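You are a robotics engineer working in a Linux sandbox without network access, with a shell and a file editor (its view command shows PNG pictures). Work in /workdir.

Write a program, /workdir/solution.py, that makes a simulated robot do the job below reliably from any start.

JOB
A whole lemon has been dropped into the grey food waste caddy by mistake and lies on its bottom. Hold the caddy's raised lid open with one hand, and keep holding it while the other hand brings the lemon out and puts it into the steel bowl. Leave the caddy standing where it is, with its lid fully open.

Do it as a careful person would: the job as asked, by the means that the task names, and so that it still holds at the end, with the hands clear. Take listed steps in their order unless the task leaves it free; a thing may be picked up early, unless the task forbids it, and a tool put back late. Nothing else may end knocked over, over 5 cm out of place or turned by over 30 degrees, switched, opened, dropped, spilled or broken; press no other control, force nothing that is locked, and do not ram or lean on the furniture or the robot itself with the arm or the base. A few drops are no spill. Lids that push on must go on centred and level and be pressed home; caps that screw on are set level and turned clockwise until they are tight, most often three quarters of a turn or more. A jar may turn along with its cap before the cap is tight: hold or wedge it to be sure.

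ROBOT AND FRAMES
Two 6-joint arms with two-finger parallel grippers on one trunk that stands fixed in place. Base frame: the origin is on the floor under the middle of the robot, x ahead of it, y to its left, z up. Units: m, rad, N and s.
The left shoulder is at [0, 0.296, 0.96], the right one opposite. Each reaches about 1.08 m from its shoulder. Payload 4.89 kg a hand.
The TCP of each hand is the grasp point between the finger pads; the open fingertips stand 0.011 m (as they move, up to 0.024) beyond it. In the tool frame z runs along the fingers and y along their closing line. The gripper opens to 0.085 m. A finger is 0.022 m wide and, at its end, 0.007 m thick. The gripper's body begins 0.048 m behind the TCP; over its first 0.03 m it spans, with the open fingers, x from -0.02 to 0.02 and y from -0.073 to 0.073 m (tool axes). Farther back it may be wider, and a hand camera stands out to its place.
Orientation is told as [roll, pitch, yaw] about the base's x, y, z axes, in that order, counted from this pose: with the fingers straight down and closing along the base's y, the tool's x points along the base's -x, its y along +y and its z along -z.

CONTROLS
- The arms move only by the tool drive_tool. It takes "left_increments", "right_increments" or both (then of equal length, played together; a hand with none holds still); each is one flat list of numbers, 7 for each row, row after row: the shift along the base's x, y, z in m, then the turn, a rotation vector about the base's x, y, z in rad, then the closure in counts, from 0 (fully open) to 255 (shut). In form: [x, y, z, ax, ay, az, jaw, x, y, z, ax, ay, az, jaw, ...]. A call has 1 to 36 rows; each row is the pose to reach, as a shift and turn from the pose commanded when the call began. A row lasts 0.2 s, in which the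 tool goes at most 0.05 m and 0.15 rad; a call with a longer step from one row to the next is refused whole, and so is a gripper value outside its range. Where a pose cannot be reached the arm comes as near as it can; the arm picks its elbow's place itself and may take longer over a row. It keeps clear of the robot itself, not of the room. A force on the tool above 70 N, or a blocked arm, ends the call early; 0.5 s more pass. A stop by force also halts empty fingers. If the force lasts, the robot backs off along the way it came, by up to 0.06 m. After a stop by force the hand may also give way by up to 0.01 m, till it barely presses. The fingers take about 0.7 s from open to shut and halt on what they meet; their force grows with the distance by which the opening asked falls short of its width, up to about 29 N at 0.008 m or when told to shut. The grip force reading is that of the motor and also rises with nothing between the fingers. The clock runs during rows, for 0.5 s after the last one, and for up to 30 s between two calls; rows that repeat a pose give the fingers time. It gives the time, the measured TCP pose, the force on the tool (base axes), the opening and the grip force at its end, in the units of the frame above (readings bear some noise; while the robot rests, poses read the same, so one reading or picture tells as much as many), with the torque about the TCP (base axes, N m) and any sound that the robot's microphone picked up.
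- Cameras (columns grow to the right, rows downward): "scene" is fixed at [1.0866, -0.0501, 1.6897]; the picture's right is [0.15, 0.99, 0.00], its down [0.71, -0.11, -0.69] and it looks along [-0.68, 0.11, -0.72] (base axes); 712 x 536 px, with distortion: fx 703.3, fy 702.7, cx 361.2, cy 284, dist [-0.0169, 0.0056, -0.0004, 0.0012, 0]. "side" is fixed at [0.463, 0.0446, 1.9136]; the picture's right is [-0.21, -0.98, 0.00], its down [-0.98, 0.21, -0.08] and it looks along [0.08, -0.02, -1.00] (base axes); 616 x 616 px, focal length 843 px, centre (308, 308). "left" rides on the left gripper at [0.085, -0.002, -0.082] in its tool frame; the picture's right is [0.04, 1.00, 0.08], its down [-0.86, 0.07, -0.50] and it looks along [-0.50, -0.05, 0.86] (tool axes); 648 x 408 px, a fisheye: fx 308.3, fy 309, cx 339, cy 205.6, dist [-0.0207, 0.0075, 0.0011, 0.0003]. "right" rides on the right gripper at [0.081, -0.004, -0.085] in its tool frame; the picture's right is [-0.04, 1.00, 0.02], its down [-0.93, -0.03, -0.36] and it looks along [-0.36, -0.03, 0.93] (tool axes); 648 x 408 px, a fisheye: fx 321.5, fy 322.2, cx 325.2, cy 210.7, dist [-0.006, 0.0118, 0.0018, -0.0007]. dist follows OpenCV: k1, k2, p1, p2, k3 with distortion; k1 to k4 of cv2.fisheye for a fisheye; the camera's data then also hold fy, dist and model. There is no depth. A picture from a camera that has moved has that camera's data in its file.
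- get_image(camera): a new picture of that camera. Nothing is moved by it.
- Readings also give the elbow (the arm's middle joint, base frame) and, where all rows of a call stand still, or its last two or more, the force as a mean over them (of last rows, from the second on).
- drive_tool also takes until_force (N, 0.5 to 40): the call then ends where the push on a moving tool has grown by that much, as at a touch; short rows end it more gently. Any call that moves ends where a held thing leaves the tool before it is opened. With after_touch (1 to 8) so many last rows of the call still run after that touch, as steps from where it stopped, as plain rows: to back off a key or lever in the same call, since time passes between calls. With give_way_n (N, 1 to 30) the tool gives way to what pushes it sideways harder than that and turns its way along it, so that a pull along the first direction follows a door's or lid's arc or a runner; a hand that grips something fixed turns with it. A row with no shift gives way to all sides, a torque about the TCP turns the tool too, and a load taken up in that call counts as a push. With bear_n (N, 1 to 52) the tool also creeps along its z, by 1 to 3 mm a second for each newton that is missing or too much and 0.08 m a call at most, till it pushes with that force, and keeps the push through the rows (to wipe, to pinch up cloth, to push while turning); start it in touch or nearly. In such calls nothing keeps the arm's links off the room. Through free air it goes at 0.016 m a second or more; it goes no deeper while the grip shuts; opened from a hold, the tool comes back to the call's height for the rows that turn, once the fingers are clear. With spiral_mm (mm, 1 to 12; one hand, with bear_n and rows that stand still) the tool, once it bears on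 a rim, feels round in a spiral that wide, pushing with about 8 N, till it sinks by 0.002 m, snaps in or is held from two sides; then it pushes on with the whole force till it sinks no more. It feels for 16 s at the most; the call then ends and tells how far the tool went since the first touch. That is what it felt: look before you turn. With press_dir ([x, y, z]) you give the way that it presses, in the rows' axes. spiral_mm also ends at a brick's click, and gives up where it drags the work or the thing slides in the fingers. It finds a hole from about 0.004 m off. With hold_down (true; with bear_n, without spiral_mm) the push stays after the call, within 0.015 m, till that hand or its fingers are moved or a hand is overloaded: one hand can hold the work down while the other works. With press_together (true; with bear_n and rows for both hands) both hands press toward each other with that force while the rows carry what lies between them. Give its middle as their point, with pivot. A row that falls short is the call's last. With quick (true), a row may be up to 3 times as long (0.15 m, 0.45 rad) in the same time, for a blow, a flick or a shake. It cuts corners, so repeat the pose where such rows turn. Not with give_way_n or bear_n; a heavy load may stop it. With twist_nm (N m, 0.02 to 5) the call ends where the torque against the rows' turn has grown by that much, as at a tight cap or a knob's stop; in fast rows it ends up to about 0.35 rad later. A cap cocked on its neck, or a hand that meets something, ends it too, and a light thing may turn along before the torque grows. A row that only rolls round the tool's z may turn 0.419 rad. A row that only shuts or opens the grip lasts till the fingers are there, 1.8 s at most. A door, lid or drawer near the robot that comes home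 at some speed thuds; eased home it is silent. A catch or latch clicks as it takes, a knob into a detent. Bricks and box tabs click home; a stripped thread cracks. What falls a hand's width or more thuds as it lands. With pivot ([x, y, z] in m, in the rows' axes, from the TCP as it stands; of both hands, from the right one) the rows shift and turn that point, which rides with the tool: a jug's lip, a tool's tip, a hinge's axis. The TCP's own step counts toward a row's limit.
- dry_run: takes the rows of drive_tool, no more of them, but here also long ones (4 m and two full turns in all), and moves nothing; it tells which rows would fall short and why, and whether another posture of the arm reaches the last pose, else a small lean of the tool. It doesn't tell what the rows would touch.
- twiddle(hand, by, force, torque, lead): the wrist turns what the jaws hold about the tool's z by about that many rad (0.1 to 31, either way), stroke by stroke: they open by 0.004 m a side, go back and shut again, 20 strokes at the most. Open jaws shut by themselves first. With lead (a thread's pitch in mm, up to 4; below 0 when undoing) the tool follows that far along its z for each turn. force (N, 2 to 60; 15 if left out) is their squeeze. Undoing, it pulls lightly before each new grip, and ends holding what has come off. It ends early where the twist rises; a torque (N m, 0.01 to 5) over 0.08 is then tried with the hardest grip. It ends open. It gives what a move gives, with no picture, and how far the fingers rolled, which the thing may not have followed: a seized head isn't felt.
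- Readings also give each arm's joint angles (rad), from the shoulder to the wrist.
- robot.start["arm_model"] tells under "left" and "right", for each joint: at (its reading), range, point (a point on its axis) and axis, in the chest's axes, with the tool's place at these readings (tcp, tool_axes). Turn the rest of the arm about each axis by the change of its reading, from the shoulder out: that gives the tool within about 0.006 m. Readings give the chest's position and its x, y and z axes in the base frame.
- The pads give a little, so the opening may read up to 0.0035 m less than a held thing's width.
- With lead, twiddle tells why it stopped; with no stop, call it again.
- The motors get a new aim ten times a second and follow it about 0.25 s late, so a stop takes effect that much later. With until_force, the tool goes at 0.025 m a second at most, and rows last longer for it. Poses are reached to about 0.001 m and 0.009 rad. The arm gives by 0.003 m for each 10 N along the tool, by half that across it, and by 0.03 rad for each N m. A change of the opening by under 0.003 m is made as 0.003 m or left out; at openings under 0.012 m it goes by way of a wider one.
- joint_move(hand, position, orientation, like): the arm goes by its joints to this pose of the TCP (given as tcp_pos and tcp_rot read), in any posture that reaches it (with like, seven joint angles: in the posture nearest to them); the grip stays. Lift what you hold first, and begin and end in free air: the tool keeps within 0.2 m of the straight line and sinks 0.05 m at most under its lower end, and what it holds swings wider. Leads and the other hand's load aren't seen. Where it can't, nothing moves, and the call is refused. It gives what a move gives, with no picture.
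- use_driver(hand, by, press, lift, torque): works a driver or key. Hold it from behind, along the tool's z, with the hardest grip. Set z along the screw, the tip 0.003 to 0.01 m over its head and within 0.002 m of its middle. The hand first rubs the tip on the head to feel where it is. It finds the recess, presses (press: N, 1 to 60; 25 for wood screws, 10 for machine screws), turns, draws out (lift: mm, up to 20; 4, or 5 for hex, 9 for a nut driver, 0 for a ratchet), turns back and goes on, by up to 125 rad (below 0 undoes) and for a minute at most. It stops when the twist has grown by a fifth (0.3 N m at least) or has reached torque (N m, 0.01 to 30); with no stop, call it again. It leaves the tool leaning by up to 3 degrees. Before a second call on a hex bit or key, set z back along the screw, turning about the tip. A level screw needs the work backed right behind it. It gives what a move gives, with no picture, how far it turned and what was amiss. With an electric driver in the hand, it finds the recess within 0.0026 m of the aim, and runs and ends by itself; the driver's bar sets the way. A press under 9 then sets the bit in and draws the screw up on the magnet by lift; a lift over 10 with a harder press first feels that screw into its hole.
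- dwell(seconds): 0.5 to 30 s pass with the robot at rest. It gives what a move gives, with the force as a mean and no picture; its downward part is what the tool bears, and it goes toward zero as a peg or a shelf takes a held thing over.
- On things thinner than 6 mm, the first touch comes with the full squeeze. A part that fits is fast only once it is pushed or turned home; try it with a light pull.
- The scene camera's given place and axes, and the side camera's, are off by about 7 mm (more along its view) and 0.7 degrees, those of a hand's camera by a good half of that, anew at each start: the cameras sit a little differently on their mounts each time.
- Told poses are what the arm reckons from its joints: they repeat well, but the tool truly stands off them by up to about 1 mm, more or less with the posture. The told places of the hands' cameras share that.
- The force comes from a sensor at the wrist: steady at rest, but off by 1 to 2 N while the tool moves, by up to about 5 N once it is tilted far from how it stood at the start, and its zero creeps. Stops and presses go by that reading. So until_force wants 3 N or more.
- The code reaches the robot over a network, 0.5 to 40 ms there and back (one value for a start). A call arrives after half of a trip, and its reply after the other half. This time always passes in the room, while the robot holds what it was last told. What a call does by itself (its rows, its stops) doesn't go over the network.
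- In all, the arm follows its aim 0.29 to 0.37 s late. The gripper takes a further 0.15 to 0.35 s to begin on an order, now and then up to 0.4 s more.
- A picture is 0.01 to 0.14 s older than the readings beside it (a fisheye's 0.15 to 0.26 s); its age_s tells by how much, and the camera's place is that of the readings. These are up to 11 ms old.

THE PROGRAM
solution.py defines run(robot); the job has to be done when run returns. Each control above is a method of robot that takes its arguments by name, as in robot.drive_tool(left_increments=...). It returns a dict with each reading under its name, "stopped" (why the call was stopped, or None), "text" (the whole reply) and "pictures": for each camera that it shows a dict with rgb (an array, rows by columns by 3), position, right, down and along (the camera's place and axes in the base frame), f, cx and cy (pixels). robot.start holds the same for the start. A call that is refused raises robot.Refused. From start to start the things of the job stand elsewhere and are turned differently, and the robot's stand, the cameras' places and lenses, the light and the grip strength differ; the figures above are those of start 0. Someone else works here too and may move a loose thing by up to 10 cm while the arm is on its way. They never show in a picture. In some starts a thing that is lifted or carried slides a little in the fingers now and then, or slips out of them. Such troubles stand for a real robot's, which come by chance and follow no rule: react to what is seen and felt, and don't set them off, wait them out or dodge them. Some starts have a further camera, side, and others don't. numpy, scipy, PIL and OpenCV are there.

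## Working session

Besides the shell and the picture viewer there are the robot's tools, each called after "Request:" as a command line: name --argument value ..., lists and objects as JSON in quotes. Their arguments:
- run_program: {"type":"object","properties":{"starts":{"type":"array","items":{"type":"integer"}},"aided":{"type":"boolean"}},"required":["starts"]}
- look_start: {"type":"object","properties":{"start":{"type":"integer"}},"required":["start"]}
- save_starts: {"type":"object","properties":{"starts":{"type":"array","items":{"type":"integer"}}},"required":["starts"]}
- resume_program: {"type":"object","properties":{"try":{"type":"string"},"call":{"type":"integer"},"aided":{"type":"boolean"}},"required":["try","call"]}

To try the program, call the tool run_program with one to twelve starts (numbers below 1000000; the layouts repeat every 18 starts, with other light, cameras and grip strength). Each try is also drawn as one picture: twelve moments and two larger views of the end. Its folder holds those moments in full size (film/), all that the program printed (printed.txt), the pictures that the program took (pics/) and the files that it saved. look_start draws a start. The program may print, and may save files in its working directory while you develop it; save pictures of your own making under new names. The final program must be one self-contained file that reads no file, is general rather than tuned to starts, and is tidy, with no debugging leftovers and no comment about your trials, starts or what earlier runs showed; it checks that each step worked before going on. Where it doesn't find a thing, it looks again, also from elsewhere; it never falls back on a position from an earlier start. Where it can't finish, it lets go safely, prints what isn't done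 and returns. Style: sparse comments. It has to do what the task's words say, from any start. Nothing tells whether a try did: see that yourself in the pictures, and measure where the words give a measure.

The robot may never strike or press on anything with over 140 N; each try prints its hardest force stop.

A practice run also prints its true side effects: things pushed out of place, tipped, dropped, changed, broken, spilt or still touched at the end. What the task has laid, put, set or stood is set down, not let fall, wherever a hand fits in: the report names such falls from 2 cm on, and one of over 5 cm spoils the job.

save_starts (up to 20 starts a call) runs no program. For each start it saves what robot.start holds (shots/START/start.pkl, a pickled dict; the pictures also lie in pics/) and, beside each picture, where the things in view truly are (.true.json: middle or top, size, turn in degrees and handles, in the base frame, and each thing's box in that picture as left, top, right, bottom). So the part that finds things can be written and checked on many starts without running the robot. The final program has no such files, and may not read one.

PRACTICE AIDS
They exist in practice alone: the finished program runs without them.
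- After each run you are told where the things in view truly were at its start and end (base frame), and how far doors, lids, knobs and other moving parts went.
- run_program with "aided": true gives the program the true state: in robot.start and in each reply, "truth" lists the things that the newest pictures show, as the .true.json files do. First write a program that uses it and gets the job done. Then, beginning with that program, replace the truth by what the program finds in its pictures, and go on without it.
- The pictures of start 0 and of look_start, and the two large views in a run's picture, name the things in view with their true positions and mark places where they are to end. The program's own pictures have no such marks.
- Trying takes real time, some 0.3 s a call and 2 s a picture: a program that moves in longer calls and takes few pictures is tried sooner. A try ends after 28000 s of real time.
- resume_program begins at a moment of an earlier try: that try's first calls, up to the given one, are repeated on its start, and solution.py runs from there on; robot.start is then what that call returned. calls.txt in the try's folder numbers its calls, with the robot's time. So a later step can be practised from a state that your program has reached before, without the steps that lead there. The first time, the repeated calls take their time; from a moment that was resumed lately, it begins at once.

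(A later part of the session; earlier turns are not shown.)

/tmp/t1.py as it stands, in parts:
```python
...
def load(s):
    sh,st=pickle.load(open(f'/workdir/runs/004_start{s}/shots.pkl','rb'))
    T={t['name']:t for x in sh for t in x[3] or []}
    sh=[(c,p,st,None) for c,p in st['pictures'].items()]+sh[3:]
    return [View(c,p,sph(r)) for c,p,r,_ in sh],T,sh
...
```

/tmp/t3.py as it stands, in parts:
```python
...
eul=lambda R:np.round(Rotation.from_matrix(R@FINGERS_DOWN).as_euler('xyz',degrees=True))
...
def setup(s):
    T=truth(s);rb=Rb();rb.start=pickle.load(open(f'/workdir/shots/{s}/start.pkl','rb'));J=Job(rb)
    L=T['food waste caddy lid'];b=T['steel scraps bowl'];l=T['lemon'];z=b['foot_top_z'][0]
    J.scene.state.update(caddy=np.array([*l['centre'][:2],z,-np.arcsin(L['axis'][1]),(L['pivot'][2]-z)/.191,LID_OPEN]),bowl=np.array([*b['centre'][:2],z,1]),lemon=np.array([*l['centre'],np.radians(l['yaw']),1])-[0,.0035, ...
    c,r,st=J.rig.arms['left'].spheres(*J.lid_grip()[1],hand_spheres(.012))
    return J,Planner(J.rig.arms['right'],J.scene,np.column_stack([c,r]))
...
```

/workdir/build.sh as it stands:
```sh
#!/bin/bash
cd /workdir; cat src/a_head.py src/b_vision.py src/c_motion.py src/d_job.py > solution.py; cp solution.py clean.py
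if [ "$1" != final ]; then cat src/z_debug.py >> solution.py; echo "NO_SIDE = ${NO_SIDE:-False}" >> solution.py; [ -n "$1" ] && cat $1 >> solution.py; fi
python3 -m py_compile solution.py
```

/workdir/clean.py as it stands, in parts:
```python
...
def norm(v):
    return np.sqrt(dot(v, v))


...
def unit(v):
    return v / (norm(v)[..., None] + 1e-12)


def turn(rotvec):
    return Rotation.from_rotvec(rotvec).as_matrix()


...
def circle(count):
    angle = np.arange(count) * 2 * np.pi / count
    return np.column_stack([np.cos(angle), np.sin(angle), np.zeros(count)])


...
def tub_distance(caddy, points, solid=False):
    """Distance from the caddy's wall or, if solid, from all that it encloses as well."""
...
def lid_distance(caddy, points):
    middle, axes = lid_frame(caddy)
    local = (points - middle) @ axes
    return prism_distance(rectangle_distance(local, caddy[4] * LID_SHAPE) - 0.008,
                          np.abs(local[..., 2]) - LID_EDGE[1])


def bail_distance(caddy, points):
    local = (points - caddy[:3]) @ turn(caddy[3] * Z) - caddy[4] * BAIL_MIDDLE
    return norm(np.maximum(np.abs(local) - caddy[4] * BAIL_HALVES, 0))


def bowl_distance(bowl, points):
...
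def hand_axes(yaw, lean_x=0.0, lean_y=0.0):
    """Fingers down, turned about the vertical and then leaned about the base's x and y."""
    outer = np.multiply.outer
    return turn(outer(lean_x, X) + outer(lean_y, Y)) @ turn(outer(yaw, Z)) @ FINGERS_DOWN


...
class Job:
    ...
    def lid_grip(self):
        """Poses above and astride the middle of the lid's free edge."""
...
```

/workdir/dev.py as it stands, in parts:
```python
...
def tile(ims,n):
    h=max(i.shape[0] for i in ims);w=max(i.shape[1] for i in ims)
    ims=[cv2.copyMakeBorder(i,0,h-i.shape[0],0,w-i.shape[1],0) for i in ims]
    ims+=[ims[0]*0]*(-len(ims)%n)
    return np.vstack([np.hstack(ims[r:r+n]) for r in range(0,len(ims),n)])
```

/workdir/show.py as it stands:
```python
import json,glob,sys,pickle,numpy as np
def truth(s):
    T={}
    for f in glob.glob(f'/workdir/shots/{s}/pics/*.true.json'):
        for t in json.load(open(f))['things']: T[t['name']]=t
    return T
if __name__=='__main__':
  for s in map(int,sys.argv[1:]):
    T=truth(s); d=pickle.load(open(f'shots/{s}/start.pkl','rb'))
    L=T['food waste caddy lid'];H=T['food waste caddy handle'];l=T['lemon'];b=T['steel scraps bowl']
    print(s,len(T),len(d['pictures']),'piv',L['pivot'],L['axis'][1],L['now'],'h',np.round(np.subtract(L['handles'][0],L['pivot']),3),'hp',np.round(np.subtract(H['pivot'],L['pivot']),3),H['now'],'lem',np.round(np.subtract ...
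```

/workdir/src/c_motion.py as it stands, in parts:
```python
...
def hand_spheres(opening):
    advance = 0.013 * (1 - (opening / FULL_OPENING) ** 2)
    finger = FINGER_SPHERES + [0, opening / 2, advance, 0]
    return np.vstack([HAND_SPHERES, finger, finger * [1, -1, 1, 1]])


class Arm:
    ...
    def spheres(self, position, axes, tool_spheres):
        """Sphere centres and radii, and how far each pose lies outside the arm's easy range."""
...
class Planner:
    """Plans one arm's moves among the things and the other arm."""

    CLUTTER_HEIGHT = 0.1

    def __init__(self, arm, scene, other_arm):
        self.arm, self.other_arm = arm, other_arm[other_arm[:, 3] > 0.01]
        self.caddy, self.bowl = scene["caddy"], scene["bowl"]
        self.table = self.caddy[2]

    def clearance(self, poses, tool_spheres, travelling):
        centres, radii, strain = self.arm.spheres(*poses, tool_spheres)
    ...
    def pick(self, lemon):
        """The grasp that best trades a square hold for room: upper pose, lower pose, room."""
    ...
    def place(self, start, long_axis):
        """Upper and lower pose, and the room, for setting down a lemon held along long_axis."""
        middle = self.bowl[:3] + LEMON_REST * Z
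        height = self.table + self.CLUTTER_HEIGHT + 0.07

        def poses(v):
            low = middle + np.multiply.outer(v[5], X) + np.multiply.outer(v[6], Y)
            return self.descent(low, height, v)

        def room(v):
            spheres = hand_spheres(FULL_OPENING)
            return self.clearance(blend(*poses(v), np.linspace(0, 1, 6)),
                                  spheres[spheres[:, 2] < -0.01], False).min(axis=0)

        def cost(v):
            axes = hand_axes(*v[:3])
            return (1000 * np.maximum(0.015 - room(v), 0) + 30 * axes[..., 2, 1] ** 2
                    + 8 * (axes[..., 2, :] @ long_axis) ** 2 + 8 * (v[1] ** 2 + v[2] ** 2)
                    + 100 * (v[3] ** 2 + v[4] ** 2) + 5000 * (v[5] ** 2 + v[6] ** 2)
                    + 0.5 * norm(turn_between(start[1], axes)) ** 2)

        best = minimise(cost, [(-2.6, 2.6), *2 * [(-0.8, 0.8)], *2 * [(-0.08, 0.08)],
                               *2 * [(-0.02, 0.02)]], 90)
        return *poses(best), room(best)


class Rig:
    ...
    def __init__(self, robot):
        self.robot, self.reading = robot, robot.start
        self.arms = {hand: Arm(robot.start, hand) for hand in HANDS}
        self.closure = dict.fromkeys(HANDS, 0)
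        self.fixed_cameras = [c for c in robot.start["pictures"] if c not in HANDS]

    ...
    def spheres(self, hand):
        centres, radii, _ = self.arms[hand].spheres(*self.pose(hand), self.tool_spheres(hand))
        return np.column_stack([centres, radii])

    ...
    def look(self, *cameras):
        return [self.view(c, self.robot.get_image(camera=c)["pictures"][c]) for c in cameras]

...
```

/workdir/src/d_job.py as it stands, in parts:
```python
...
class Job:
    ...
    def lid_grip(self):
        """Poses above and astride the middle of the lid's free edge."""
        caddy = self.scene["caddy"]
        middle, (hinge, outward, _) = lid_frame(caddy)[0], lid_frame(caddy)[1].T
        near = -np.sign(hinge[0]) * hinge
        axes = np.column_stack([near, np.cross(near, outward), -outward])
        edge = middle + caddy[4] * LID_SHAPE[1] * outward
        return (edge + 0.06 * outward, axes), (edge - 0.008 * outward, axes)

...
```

```bash
cd /workdir; sed -i 's/CLUTTER_HEIGHT = 0.1$/CLUTTER_HEIGHT = 0.08/; s/self.CLUTTER_HEIGHT + 0.07/self.CLUTTER_HEIGHT + 0.065/' src/c_motion.py; ./build.sh; cat > /tmp/t4.py <<'E'
exec(open('/tmp/t3.py').read().split("if __name__")[0])
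def why(pose,sp):
    c,r,st=P.arm.spheres(*pose,sp);o=''
    for n,d in dict(tub=tub_distance(P.caddy,c),lid=lid_distance(P.caddy,c)-.01,bail=bail_distance(P.caddy,c),bowl=bowl_distance(P.bowl,c),arm=(norm(c[:,None]-P.other_arm[:,:3])-P.other_arm[:,3]).min(1)-.025).items():
        if (d-r).min()<.016:o+=f'{n} {(d-r).min():.3f} #{(d-r).argmin()}; '
    return o
if __name__=='__main__':
 for s in range(18):
    J,P=setup(s)
    p,a=J.lid_grip()[1];a=turn(.3*a[:,1])@a
    c,r,st=J.rig.arms['left'].spheres(p,a,hand_spheres(.012));P=Planner(P.arm,J.scene,np.column_stack([c,r]))
    hi,lo,room=P.pick(J.scene['lemon'])
    h2,l2,r2=P.place(hi,lo[1].T@turn(J.scene['lemon'][3]*Z)@X)
    sp=hand_spheres(.085);sp=sp[sp[:,2]<-.01]
    print(s,st,eul(lo[1]),'%.4f'%room,eul(l2[1]),(l2[0]-P.bowl[:3])[:2],'%.4f'%r2,'HI',why(h2,sp),'LO',why(l2,sp))
E
python3 /tmp/t4.py
```

```text
0 0.0 [-1. 11. 49.] 0.0110 [ -9. -19.  -0.] [ 0.008 -0.01 ] 0.0049 HI arm 0.005 #37;  LO lid 0.005 #16; bowl 0.005 #57; 
1 0.0 [-0. 11. 57.] 0.0110 [-11.   0.  59.] [ 0.012 -0.007] 0.0087 HI arm 0.011 #20;  LO lid 0.009 #15; bowl 0.009 #56; 
2 0.04478473023408647 [-0. 10. 86.] 0.0110 [ -3. -30.  11.] [ 0.013 -0.   ] 0.0023 HI lid 0.002 #16; arm 0.002 #37;  LO lid 0.015 #17; bail 0.012 #20; bowl 0.002 #57; 
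3 0.018594184941403857 [  0.   7. -82.] 0.0110 [  9. -19. -44.] [0.012 0.002] 0.0050 HI lid 0.005 #17; arm 0.005 #25;  LO lid 0.005 #20; bowl 0.005 #57; 
4 0.0 [-0. 11. 64.] 0.0110 [ -8. -19.  59.] [0.011 0.003] 0.0049 HI lid 0.008 #16;  LO lid 0.005 #15; bowl 0.005 #57; 
5 0.058307186415188395 [-0. 11. 60.] 0.0110 [ -5.  28. 147.] [ 0.012 -0.002] 0.0027 HI lid 0.003 #15; arm 0.003 #26;  LO lid 0.010 #17; bowl 0.003 #56; 
6 0.01891704752526302 [-1. 11. 49.] 0.0110 [-10. -29. -38.] [ 0.001 -0.013] 0.0022 HI arm 0.002 #27;  LO lid 0.005 #17; bowl 0.002 #57; 
7 0.007756728347576125 [-0. 10. 89.] 0.0110 [-16.  -9. 109.] [0.016 0.011] 0.0091 HI lid 0.009 #16;  LO bowl 0.009 #57; 
8 0.0 [-1. 11. 53.] 0.0110 [-10. -23. -20.] [ 0.004 -0.013] 0.0041 HI  LO lid 0.004 #18; bowl 0.004 #57; 
9 0.061102189284122144 [-0. 10. 82.] 0.0110 [ -5. -24. -12.] [ 0.007 -0.007] 0.0032 HI lid 0.005 #15; arm 0.003 #25;  LO lid 0.003 #15; bowl 0.003 #57; 
10 0.024866725534718026 [-1. 11. 50.] 0.0110 [ -8. -20.  59.] [0.014 0.006] 0.0054 HI lid 0.005 #14; arm 0.005 #26;  LO bowl 0.005 #57; 
11 0.0 [-0. 11. 66.] 0.0110 [-18. -15.  25.] [ 0.014 -0.017] 0.0083 HI  LO lid 0.008 #16; bowl 0.008 #57; 
12 0.041679396146259595 [-0. 12. 84.] 0.0110 [ -5.  30. 142.] [ 0.02  -0.006] 0.0011 HI lid 0.001 #15; arm 0.001 #26;  LO bowl 0.001 #62; 
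13 0.0 [-0. 11. 87.] 0.0110 [ -3.  13. 111.] [ 0.006 -0.005] 0.0059 HI lid 0.014 #14;  LO lid 0.006 #13; bowl 0.006 #62; 
14 0.0 [-0. 11. 84.] 0.0110 [-10.   4.  74.] [ 0.011 -0.007] 0.0081 HI  LO lid 0.008 #14; bowl 0.008 #56; 
15 0.0 [  0.   7. -56.] 0.0110 [  2.  -4. -64.] [ 0.004 -0.002] 0.0073 HI arm 0.016 #20;  LO lid 0.007 #16; bowl 0.007 #57; 
16 0.0 [-1. 11. 56.] 0.0110 [ -9. -30. -12.] [ 0.006 -0.011] 0.0019 HI lid 0.004 #20;  LO lid 0.002 #18; bowl 0.002 #57; 
17 0.03655464998204405 [-0. 11. 52.] 0.0110 [ -1.  31. 145.] [ 0.011 -0.006] 0.0019 HI lid 0.002 #15; arm 0.002 #26;  LO bowl 0.002 #56; 
```

```bash
cd /workdir; sed -i 's/spheres = hand_spheres(FULL_OPENING)$/spheres = hand_spheres(0.072)/' src/c_motion.py; ./build.sh; cat > /tmp/t5.py <<'E'
exec(open('/tmp/t4.py').read().split("if __name__=='__main__':\n for")[0])
from multiprocessing import Pool
def f(a):
    s,lean,flip,dx=a
    J,P=setup(s)
    p,a=J.lid_grip()[1];p=p-dx*a[:,0];a=turn(lean*a[:,1])@a
    if flip:a=a*[-1,-1,1]
    c,r,st=J.rig.arms['left'].spheres(p,a,hand_spheres(.012));P=Planner(P.arm,J.scene,np.column_stack([c,r]))
    st=max(st,J.rig.arms['left'].spheres(p-.05*a[:,2],a,hand_spheres(.012))[2])
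    h2,l2,r2=P.place((None,hand_axes(0.)),unit(np.array([1,.5,0])))
    return '%3d%s'%(r2*1000,'*' if st>0 else ' ')
S=[0,2,3,4,5,6,7,9,10,12,16,17]
print(S)
with Pool(2) as p:
  for flip in (0,1):
    for lean,dx in ((0,0),(-.2,0),(-.4,0),(-.4,.05),(-.6,.05),(0,-.05)):
        print(flip,'%4.1f %5.2f'%(lean,dx),*p.map(f,[(s,lean,flip,dx) for s in S]))
E
OMP_NUM_THREADS=1 OPENBLAS_NUM_THREADS=1 python3 /tmp/t5.py
```

```text
[0, 2, 3, 4, 5, 6, 7, 9, 10, 12, 16, 17]
0  0.0  0.00   8    8*   9    9    7*   6   10    7*  11    9*   5    9 
0 -0.2  0.00   8    8    9    9    7    6   10    7   11    9    5    9 
0 -0.4  0.00   8    8    9    9    7    6   10    7   11    9    6    9 
0 -0.4  0.05   8    8    9    9    7    6   10    7   11    9    5    9 
0 -0.6  0.05   6    8    9    9    7    6   10    7    8    8    6    8 
0  0.0 -0.05   8    8    9    9    7    6   10    7   11    9    5    9 
1  0.0  0.00   8*   8*   9*   9*   7*   6*  10*   7*  11*   9*   5*   9*
1 -0.2  0.00   8*   8*   9*   9*   7*   6*  10*   7*  11*   9*   5*   9*
1 -0.4  0.00   8*   8*   9*   9*   7*   6*  10*   7*  11*   9*   5*   9*
1 -0.4  0.05   8*   8*   9*   9*   7*   6*  10*   7*  11*   9*   6*   9*
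1 -0.6  0.05   6*   8*   9*   9*   7*   6*  10*   7*   8*   8*   6*   8*
1  0.0 -0.05   8*   8*   9*   9*   7*   6*  10*   7*  11*   9*   5*   9*
```

```bash
cd /workdir; python3 - <<'E'
p='src/d_job.py';s=open(p).read()
s=s.replace("axes = np.column_stack([near, np.cross(near, outward), -outward])","axes = np.column_stack([near, np.cross(near, outward), -outward]) @ turn(-0.25 * Y)")
open(p,'w').write(s)
E
./build.sh; OMP_NUM_THREADS=1 python3 /tmp/t3.py 2>&1 | cut -c1-200
```

```text
[-0.005 -0.441  1.379  0.075] [0.002 0.44  1.38  0.075]
0 s0.92 [-1. 11. 49.] [-0.004 -0.009] 0.0110 | [ -9. -21.   1.] [ 0.008 -0.009] 0.0092 | [-0.176  0.037  0.255] [-0.185  0.309  0.159] 0.009 t 1.6 0.9 3.8
1 s0.96 [-1. 11. 57.] [ 0.023 -0.001] 0.0110 | [-11.   5.  75.] [ 0.011 -0.007] 0.0122 | [-0.199  0.048  0.263] [-0.194  0.394  0.152] 0.012 t 1.6 1.2 4.2
2 s1.07 [-0. 10. 86.] [-0.003  0.003] 0.0110 | [ -3.  20. 119.] [ 0.006 -0.006] 0.0090 | [-0.204  0.06   0.282] [-0.192  0.307  0.162] 0.018 t 1.2 1.3 4.2
3 s1.06 [  0.   7. -82.] [-0.018 -0.012] 0.0110 | [  6. -18. -54.] [ 0.009 -0.002] 0.0094 | [-0.223  0.057  0.291] [-0.19   0.341  0.163] 0.010 t 1.0 1.2 3.8
4 s0.97 [-1. 11. 64.] [ 0.02  -0.008] 0.0110 | [ -8. -20.  56.] [0.011 0.002] 0.0094 | [-0.194  0.036  0.266] [-0.228  0.3    0.163] 0.009 t 1.3 1.2 4.1
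5 s1.01 [-0. 11. 60.] [-0.014  0.001] 0.0110 | [-11. -24. -17.] [ 0.005 -0.012] 0.0086 | [-0.201  0.094  0.273] [-0.108  0.337  0.161] 0.015 t 1.6 0.9 4.0
6 s0.94 [-1. 11. 49.] [-0.009 -0.014] 0.0110 | [-11. -28. -22.] [ 0.005 -0.013] 0.0078 | [-0.189  0.085  0.269] [-0.103  0.379  0.154] 0.008 t 1.6 1.1 4.0
7 s1.06 [  0.   7. -86.] [-0.    -0.002] 0.0110 | [  6.  14. -97.] [0.007 0.007] 0.0104 | [-0.207  0.07   0.285] [-0.186  0.443  0.161] 0.011 t 1.2 1.3 3.9
8 s0.92 [-1. 11. 53.] [-0.012 -0.011] 0.0110 | [-10. -24. -21.] [ 0.005 -0.012] 0.0086 | [-0.189  0.052  0.255] [-0.18   0.33   0.152] 0.009 t 1.6 1.1 4.0
9 s1.07 [-0. 10. 82.] [0.016 0.012] 0.0110 | [-10. -23. -28.] [ 0.002 -0.012] 0.0085 | [-0.183  0.065  0.284] [-0.19   0.257  0.233] 0.014 t 1.1 1.2 4.0
10 s0.95 [-1. 11. 50.] [-0.01  -0.014] 0.0110 | [-2.  1. 51.] [ 0.001 -0.002] 0.0116 | [-0.195  0.09   0.262] [-0.026  0.541  0.15 ] 0.012 t 1.5 1.0 3.8
11 s1.00 [-0. 11. 66.] [-0.003 -0.001] 0.0110 | [-11. -19.   6.] [ 0.008 -0.01 ] 0.0096 | [-0.202  0.041  0.269] [-0.185  0.298  0.159] 0.015 t 1.4 1.0 4.0
12 s1.02 [  0.   8. -71.] [ 0.012 -0.013] 0.0110 | [  6. -17. -70.] [ 0.008 -0.005] 0.0096 | [-0.185  0.083  0.274] [-0.167  0.351  0.164] 0.010 t 1.3 1.0 3.9
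13 s1.06 [-0. 11. 87.] [ 0.012 -0.019] 0.0110 | [ -3.  15. 121.] [ 0.006 -0.004] 0.0099 | [-0.207  0.081  0.283] [-0.128  0.398  0.159] 0.014 t 1.4 1.5 4.1
14 s1.04 [-0. 11. 84.] [-0.037 -0.001] 0.0110 | [ -6.  10. 108.] [ 0.008 -0.005] 0.0112 | [-0.2    0.089  0.276] [-0.148  0.399  0.175] 0.016 t 1.6 1.4 4.2
15 s0.97 [-1. 11. 60.] [-0.012 -0.013] 0.0110 | [-6.  1. 65.] [ 0.006 -0.003] 0.0119 | [-0.187  0.055  0.264] [-0.215  0.387  0.153] 0.012 t 1.2 1.0 4.0
16 s0.96 [-1. 11. 56.] [-0.031 -0.017] 0.0110 | [-12. -31.  -7.] [ 0.008 -0.011] 0.0067 | [-0.199  0.077  0.263] [-0.135  0.341  0.161] 0.008 t 1.5 0.8 3.7
17 s0.97 [-1. 11. 52.] [ 0.018 -0.001] 0.0110 | [-12. -16.   0.] [ 0.007 -0.011] 0.0104 | [-0.175  0.071  0.265] [-0.173  0.316  0.162] 0.010 t 1.8 0.9 3.9
```

Request:
run_program --starts '[0]' --aided true

```text
start 0: the program ran to its end; ended at 103 s after 44 calls; force stops 0; side effects: none; picture: runs/005_start0/film.png
truly, at the start (base frame, m): food waste caddy lid middle [0.645, -0.046, 1.098], turned to 108.0 degrees (shut 0.0, open 108.0); lemon middle [0.64, -0.167, 0.871], turned -92.0 degrees; steel scraps bowl middle [0.616, 0.217, 0.875], turned 7.0 degrees; food waste caddy handle middle [0.644, -0.08, 0.982], turned to -94.0 degrees (shut -94.0, open 94.0)
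truly, at the end (base frame, m): food waste caddy lid middle [0.644, -0.045, 1.098], turned to 108.0 degrees (shut 0.0, open 108.0); lemon middle [0.62, 0.205, 0.872], turned -141.0 degrees; steel scraps bowl middle [0.616, 0.217, 0.875], turned 7.0 degrees; food waste caddy handle middle [0.643, -0.079, 0.982], turned to -94.0 degrees (shut -94.0, open 94.0); food waste caddy middle [0.639, -0.166, 0.926], turned -2.0 degrees; ice lolly mould middle [0.832, -0.039, 0.887], turned -92.0 degrees; ice lolly mould middle [0.83, -0.099, 0.887], turned -92.0 degrees; ice lolly mould middle [0.878, -0.041, 0.887], turned -92.0 degrees; ice lolly mould middle [0.827, -0.159, 0.887], turned -92.0 degrees; ice lolly mould middle [0.876, -0.101, 0.887], turned -92.0 degrees; pineapple chunk middle [0.799, 0.146, 0.858], turned -75.0 degrees; pineapple chunk middle [0.814, 0.123, 0.855], turned -27.0 degrees; lolly mould stand middle [0.853, -0.1, 0.862], turned -92.0 degrees; pineapple chunk middle [0.838, 0.108, 0.856], turned -76.0 degrees; ice lolly mould middle [0.873, -0.161, 0.887], turned -92.0 degrees; pineapple chunk middle [0.824, 0.164, 0.86], turned -119.0 degrees
truly, parts that move: food waste caddy lid turns from 0 (shut) to 108 (open) degrees: 108 at the start, 108 to 108 on the way, 108 at the end; food waste caddy handle turns from -94 (shut) to 94 (open) degrees: -94 at the start, -94 to -94 on the way, -94 at the end
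```

```bash
cd /workdir; cat runs/005_start0/log.txt | tr -d ',' | grep -v route | cut -c1-210
```

```text
    TRUE caddy lid [0.645 -0.046 1.098] 108.0
    TRUE lemon [0.64 -0.167 0.871] -92.0 0 [0.843 0.9]
    TRUE raps bowl [0.616 0.217 0.875] 7.0 0 [0.839 0.911]
1 3.3 left 13 [0.5802 0.2003 1.3396] jaw 0.0 0.0852 F [0.0 0.0 0.3] [0.6 -0.1 -0.2] 
2 6.4 right 12 [0.5798 -0.2001 1.3398] jaw 0.0 0.0852 F [-0.1 0.0 0.3] [-0.5 -0.6 -0.2] 
    TRUE ste caddy [0.64 -0.167 0.926] -2.0 0 [0.839 1.014]
  calibrate 0.5s -> None caddy [0.6397 -0.1697 0.8365 -0.0384 0.9171 1.8878]
  settle 0.1s -> True lemon [0.6395 -0.174 0.8696 1.5707 1.0014] scene:0.87 right:0.97 left:0.00 side:0.91 left:0.00 right:0.96
  settle 0.2s -> True bowl [0.6164 0.2133 0.8365 0.9978] scene:0.89 right:0.85 left:0.89 side:0.94 left:0.94 right:0.92
5 13.0 left 12 [0.4969 -0.0403 1.2163] jaw 0.0 0.0852 F [1.0 0.2 0.8] [0.1 0.0 0.4] 
7 15.7 left 10 [0.6314 0.1306 1.2812] jaw 0.0 0.0852 F [-0.2 -0.1 -0.8] [-0.1 -0.1 0.5] 
8 19.3 right 15 [0.6493 -0.2074 1.1681] jaw 0.0 0.0852 F [-0.3 -0.5 -0.9] [0.0 1.3 0.8] 
10 23.0 right 15 [0.5806 -0.1857 1.1601] jaw 0.0 0.0852 F [0.2 0.0 -0.2] [-0.4 -0.4 -0.5] 
12 25.7 right 10 [0.6907 -0.1932 1.1629] jaw 0.0 0.0852 F [-0.1 0.0 0.0] [0.6 -0.4 0.3] 
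14 30.2 right 19 [0.6415 -0.2206 1.1634] jaw 0.0 0.0852 F [0.2 0.3 0.2] [0.1 0.9 0.0] 
  calibrate 1.2s -> None caddy [0.6399 -0.1668 0.8395 -0.0403 0.9186 1.8874] lemon [0.6397 -0.1708 0.873 1.575 0.9991] bowl [0.6168 0.217 0.8394 1.0003]
16 34.1 right 10 [0.6606 -0.2235 1.1231] jaw 0.0 0.0852 F [0.1 0.1 0.3] [-0.7 0.2 0.4] 
17 36.2 left 7 [0.6466 -0.0005 1.2354] jaw 0.0 0.0852 F [1.4 0.4 0.6] [-0.8 -0.3 0.4] 
  settle 0.2s -> True caddy [0.6404 -0.1669 0.8395 -0.0421 0.9186 1.8945] left:0.81 right:0.90
20 38.7 left 8 [0.6472 -0.0216 1.1707] jaw 0.0 0.0852 F [0.5 0.2 1.1] [-1.0 -0.4 0.4] 
21 40.9 left 3 [0.6471 -0.0216 1.1708] jaw 165.0 0.0303 F [0.5 0.2 0.7] [-0.8 -0.2 0.3] 
22 42.8 left 3 [0.6471 -0.0217 1.1708] jaw 255.0 0.0111 F [0.6 0.0 1.2] [-1.0 -0.3 0.3] 
  pick 1.6s -> (([0.6166 -0.1825 1.0795] R[0 7 -56]) ([0.6397 -0.1708 0.8725] R[0 7 -56]) 0.0094) 
23 46.0 right 5 [0.6164 -0.1825 1.0798] jaw 0.0 0.0852 F [0.8 0.6 1.5] [0.9 -0.3 0.2] 
    TRUE caddy lid [0.645 -0.045 1.098] 108.0
    TRUE lemon [0.64 -0.166 0.871] -92.0 0 [0.843 0.9]
    TRUE ste caddy [0.64 -0.166 0.926] -2.0 0 [0.839 1.014]
  settle 0.1s -> True caddy [0.6406 -0.1661 0.8395 -0.0396 0.9186 1.8945] right:0.87
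  settle 0.0s -> True lemon [0.6399 -0.1702 0.8726 1.5879 1.0017] right:0.92
  pick 1.3s -> (([0.6322 -0.183 1.0795] R[-1 11 49]) ([0.6399 -0.1702 0.8725] R[-1 11 49]) 0.0110) 
25 52.7 right 23 [0.6318 -0.1825 1.0794] jaw 0.0 0.0852 F [0.9 1.0 1.3] [0.6 -1.0 0.1] 
    TRUE lemon [0.628 -0.173 0.871] -87.0 27 [0.825 0.917]
26 62.7 right 33 [0.6404 -0.1707 0.8722] jaw 0.0 0.0852 F [0.7 0.7 1.0] [0.5 -1.5 1.2] 
    TRUE lemon [0.628 -0.172 0.871] -87.0 27 [0.825 0.917]
27 64.6 right 3 [0.6405 -0.1705 0.8727] jaw 255.0 0.0573 F [1.2 1.2 2.0] [-0.6 -1.7 4.7] 
    TRUE lemon [0.633 -0.179 0.871] -95.0 27 [0.825 0.917]
28 68.6 right 17 [0.6325 -0.1828 1.0788] jaw 255.0 0.0564 F [0.9 1.0 1.8] [0.7 -2.0 -1.9] 
    TRUE lemon [0.624 -0.192 1.077] -97.0 27 [1.031 1.123]
  settle 0.0s -> True bowl [0.6163 0.2171 0.8394 1.0012] left:0.86
  place 1.0s -> (([0.584 0.234 0.9845] R[-9 -21 4]) ([0.6249 0.2087 0.8724] R[-9 -21 4]) 0.0091) 
30 79.7 right 28 [0.5837 0.2335 0.9851] jaw 255.0 0.0528 F [1.1 0.0 1.2] [-0.2 -0.9 -0.8] 
    TRUE lemon [0.569 0.231 0.974] -141.0 60 [0.917 1.031]
  settle 0.1s -> True bowl [0.6163 0.2179 0.8385 1.0031] left:0.87 right:0.92
33 82.3 right 9 [0.6171 0.2143 0.8944] jaw 255.0 0.0528 F [1.0 0.2 1.5] [-0.4 -0.8 -1.2] 
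    TRUE lemon [0.602 0.212 0.884] -143.0 60 [0.826 0.941]
34 84.2 right 13 [0.6187 0.2124 0.8869] jaw 255.0 0.0525 F [1.0 0.3 1.6] [-0.3 -0.3 -1.7] stopped in row 6 (right hand): the force on the tool changed by as much as was asked; the commanded pose now lies on the
    TRUE lemon [0.604 0.21 0.877] -145.0 57 [0.82 0.934]
    TRUE ste caddy [0.639 -0.166 0.926] -2.0 0 [0.839 1.014]
35 86.0 right 3 [0.6187 0.2121 0.8881] jaw 0.0 0.0852 F [1.9 0.0 1.4] [-0.3 -0.7 -0.3] 
    TRUE lemon [0.631 0.199 0.872] -145.0 3 [0.841 0.903]
    TRUE ste caddy [0.64 -0.166 0.926] -2.0 0 [0.839 1.014]
36 88.4 right 9 [0.5841 0.2345 0.9839] jaw 0.0 0.0852 F [1.5 0.2 1.5] [1.0 -1.4 -0.5] 
    TRUE caddy lid [0.644 -0.045 1.098] 108.0
    TRUE lemon [0.62 0.205 0.872] -141.0 27 [0.826 0.918]
    TRUE ste caddy [0.639 -0.166 0.926] -2.0 0 [0.839 1.014]
37 89.7 right 3 [0.584 0.2345 0.9839] jaw 0.0 0.0852 F [0.7 0.6 2.1] [1.0 -1.2 -0.4] 
  settle 0.1s -> True lemon [0.6181 0.2043 0.8726 3.6864 0.9972] left:0.89 right:0.66
40 91.9 left 3 [0.6467 -0.0216 1.1708] jaw 0.0 0.0852 F [1.8 -0.4 1.5] [0.9 -1.4 -0.6] 
41 94.0 left 7 [0.6475 0.0006 1.2346] jaw 0.0 0.0852 F [1.8 -0.1 0.8] [1.1 -1.3 -0.8] 
42 103.0 right 23 [0.3595 -0.1993 1.2002] jaw 0.0 0.0852 F [1.3 -0.4 0.4] [0.3 -0.1 -0.5] 
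  settle 0.1s -> True caddy [0.6392 -0.1654 0.8395 -0.034 0.9186 1.8921] left:0.83 right:0.89
```

View /workdir/runs/005_start0/film.png

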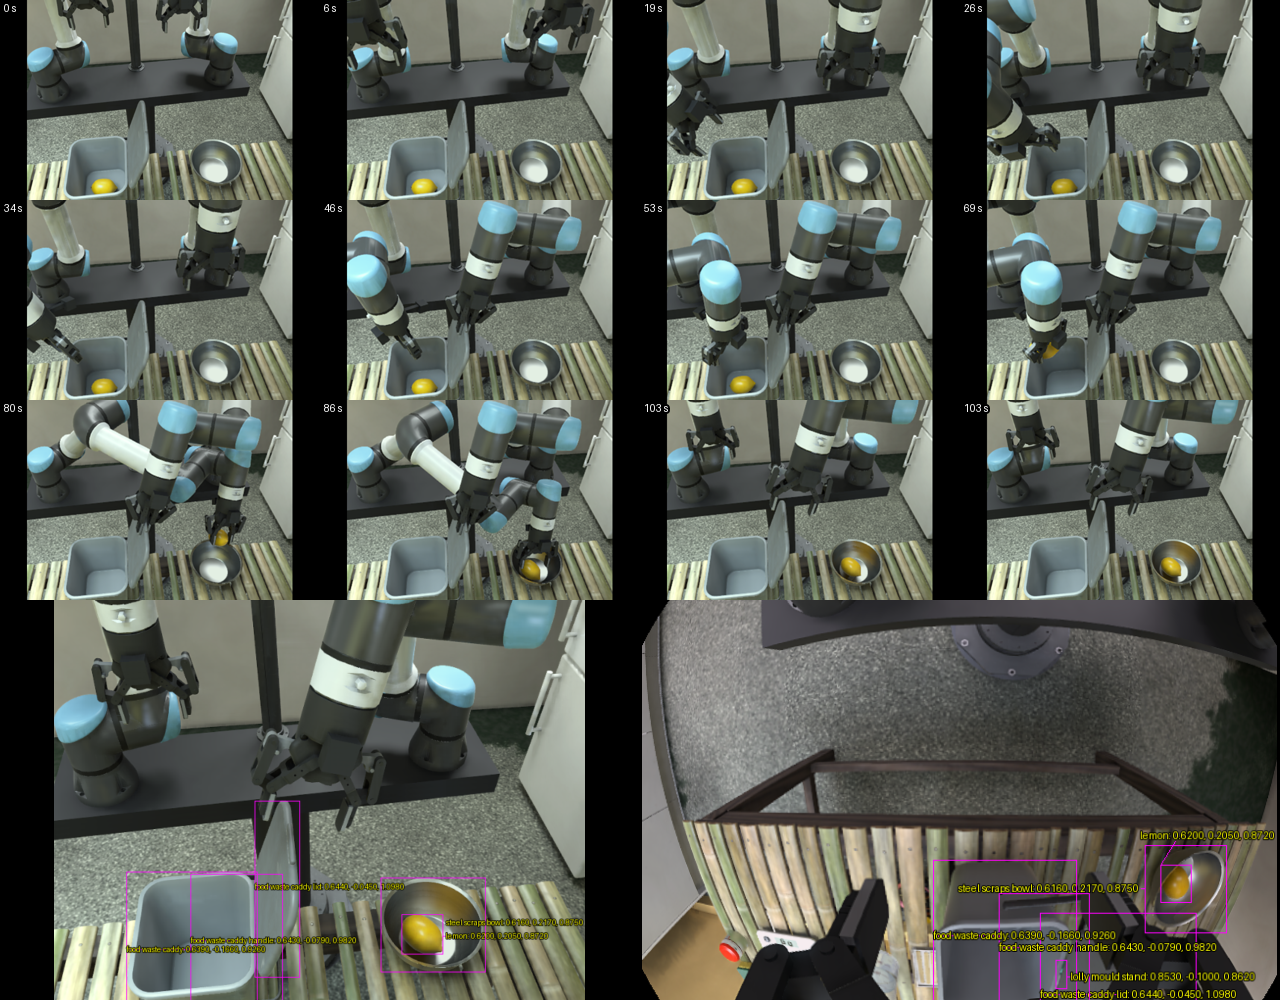

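```bash
cd /workdir; cat > pics.py <<'E'
import sys,glob
from dev import *
def pics(run,idx,n=3,sz=(540,340)):
    L=pickle.load(open(glob.glob(f'/workdir/runs/{run}/log.pkl')[0],'rb'));ims=[]
    for i,(nm,k,r) in enumerate(L):
        if nm=='get_image' and (not idx or i in idx):
            m=cv2.resize(r['pictures'][k['camera']]['rgb'][...,::-1],sz,interpolation=cv2.INTER_AREA);cv2.putText(m,f"{i} {k['camera']}",(5,20),0,.6,(0,0,255),2);ims.append(m)
    return ims
if __name__=='__main__': cv2.imwrite('/tmp/a.jpg',tile(pics(sys.argv[1],list(map(int,sys.argv[2:]))),3))
E
python3 pics.py 005_start0 24 29 31 32 38 39
cat > /tmp/t6.py <<'E'
exec(open('/tmp/t3.py').read().split("if __name__")[0])
from multiprocessing import Pool
J,P=setup(0)
def f(a):
    l=np.array([*(P.caddy[:3]+[a[0],a[1],.033]),P.caddy[3]+a[2],1])
    if tub_distance(P.caddy,l[:3]+circle(24)*[.039,.029,0]@turn(l[3]*Z).T).min()<-.001: return '     -     '
    hi,lo,r=P.pick(l)[:3]
    return '%3d/%2d/%4d'%(r*1000,np.degrees(np.arcsin(abs(lo[1][:,1]@turn(l[3]*Z)@X))),eul(lo[1])[2])
with Pool(2) as p:
  for yaw in (1.57,.8,0):
    print('yaw',yaw)
    for dx in (-.045,-.03,-.014,0,.014,.03,.045): print('%6.3f'%dx,*p.map(f,[(dx,dy,yaw) for dy in (-.036,-.027,-.012,0,.012,.027,.036)]))
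E
OMP_NUM_THREADS=1 OPENBLAS_NUM_THREADS=1 python3 /tmp/t6.py
```

```text
yaw 1.57
-0.045      -       -8/ 5/ -88  -1/57/  30  -1/57/ -37  -2/57/ -36  -7/ 2/  86      -     
-0.030      -        2/33/  57   7/44/  44   8/48/ -45   8/49/ -42   2/36/ -58      -     
-0.014      -        1/ 0/ -92  11/37/  50  11/38/  49  11/38/ -54   3/26/ 114      -     
 0.000      -        3/26/ -65  11/37/ 125  10/38/ -54  11/38/ -54   7/26/ -65      -     
 0.014      -        4/33/ 122  11/37/ 125  10/38/-131  11/40/ -49   7/26/-119      -     
 0.030      -        2/37/ 122   7/47/ 134   6/52/  35   7/46/-138   1/33/-123      -     
 0.045      -       -7/ 2/  86  -1/57/ -36  -1/57/  32  -1/57/  30  -6/47/  39      -     
yaw 0.8
-0.045      -       -5/ 4/  37   0/16/  25   1/18/  28  -3/23/  20  -8/30/  75  -8/30/  75
-0.030      -       -1/ 7/-129   7/ 1/  44   8/ 5/  39   3/ 2/  42  -9/ 2/  46  -8/12/  55
-0.014      -        2/17/-119  11/ 4/  48  11/ 4/  49   7/10/  55   2/18/  62   0/24/  67
 0.000      -        3/17/-119  11/ 3/  47  10/ 5/  49  11/ 4/-133   7/17/-121      -     
 0.014   0/24/-113   2/18/-118  10/ 1/  44  11/ 4/-131  11/ 4/-132   7/17/-119      -     
 0.030  -7/32/  10  -9/ 1/  45   4/ 6/  37   6/ 8/  35   7/ 2/-138   1/ 9/-125      -     
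 0.045  -7/32/-103  -8/31/-104   0/22/  21   1/18/  26   0/16/  24  -5/ 4/  38      -     
yaw 0
-0.045      -           -           -           -           -           -           -     
-0.030  -7/ 0/  -3   0/53/  53   6/43/  42   7/39/ -44   8/40/ -42  -9/26/  23  -4/56/ -60
-0.014  -7/ 1/  -3   3/57/  54  11/49/  46  10/50/  49  11/47/ -49   0/57/  55  -4/57/ -59
 0.000  -7/ 0/  -2   4/57/  54  10/48/  46  10/51/  49  11/47/ -50   4/57/-126  -4/57/ -59
 0.014  -7/ 1/  -1   4/56/ 122  11/48/ 130   8/44/  42  10/45/ -46   3/57/-126  -4/57/  54
 0.030  -7/ 0/  -3   1/50/ 126   3/33/ -34   6/36/  35   2/40/  37   0/53/-127  -5/57/  55
 0.045      -           -           -           -           -           -           -     
```

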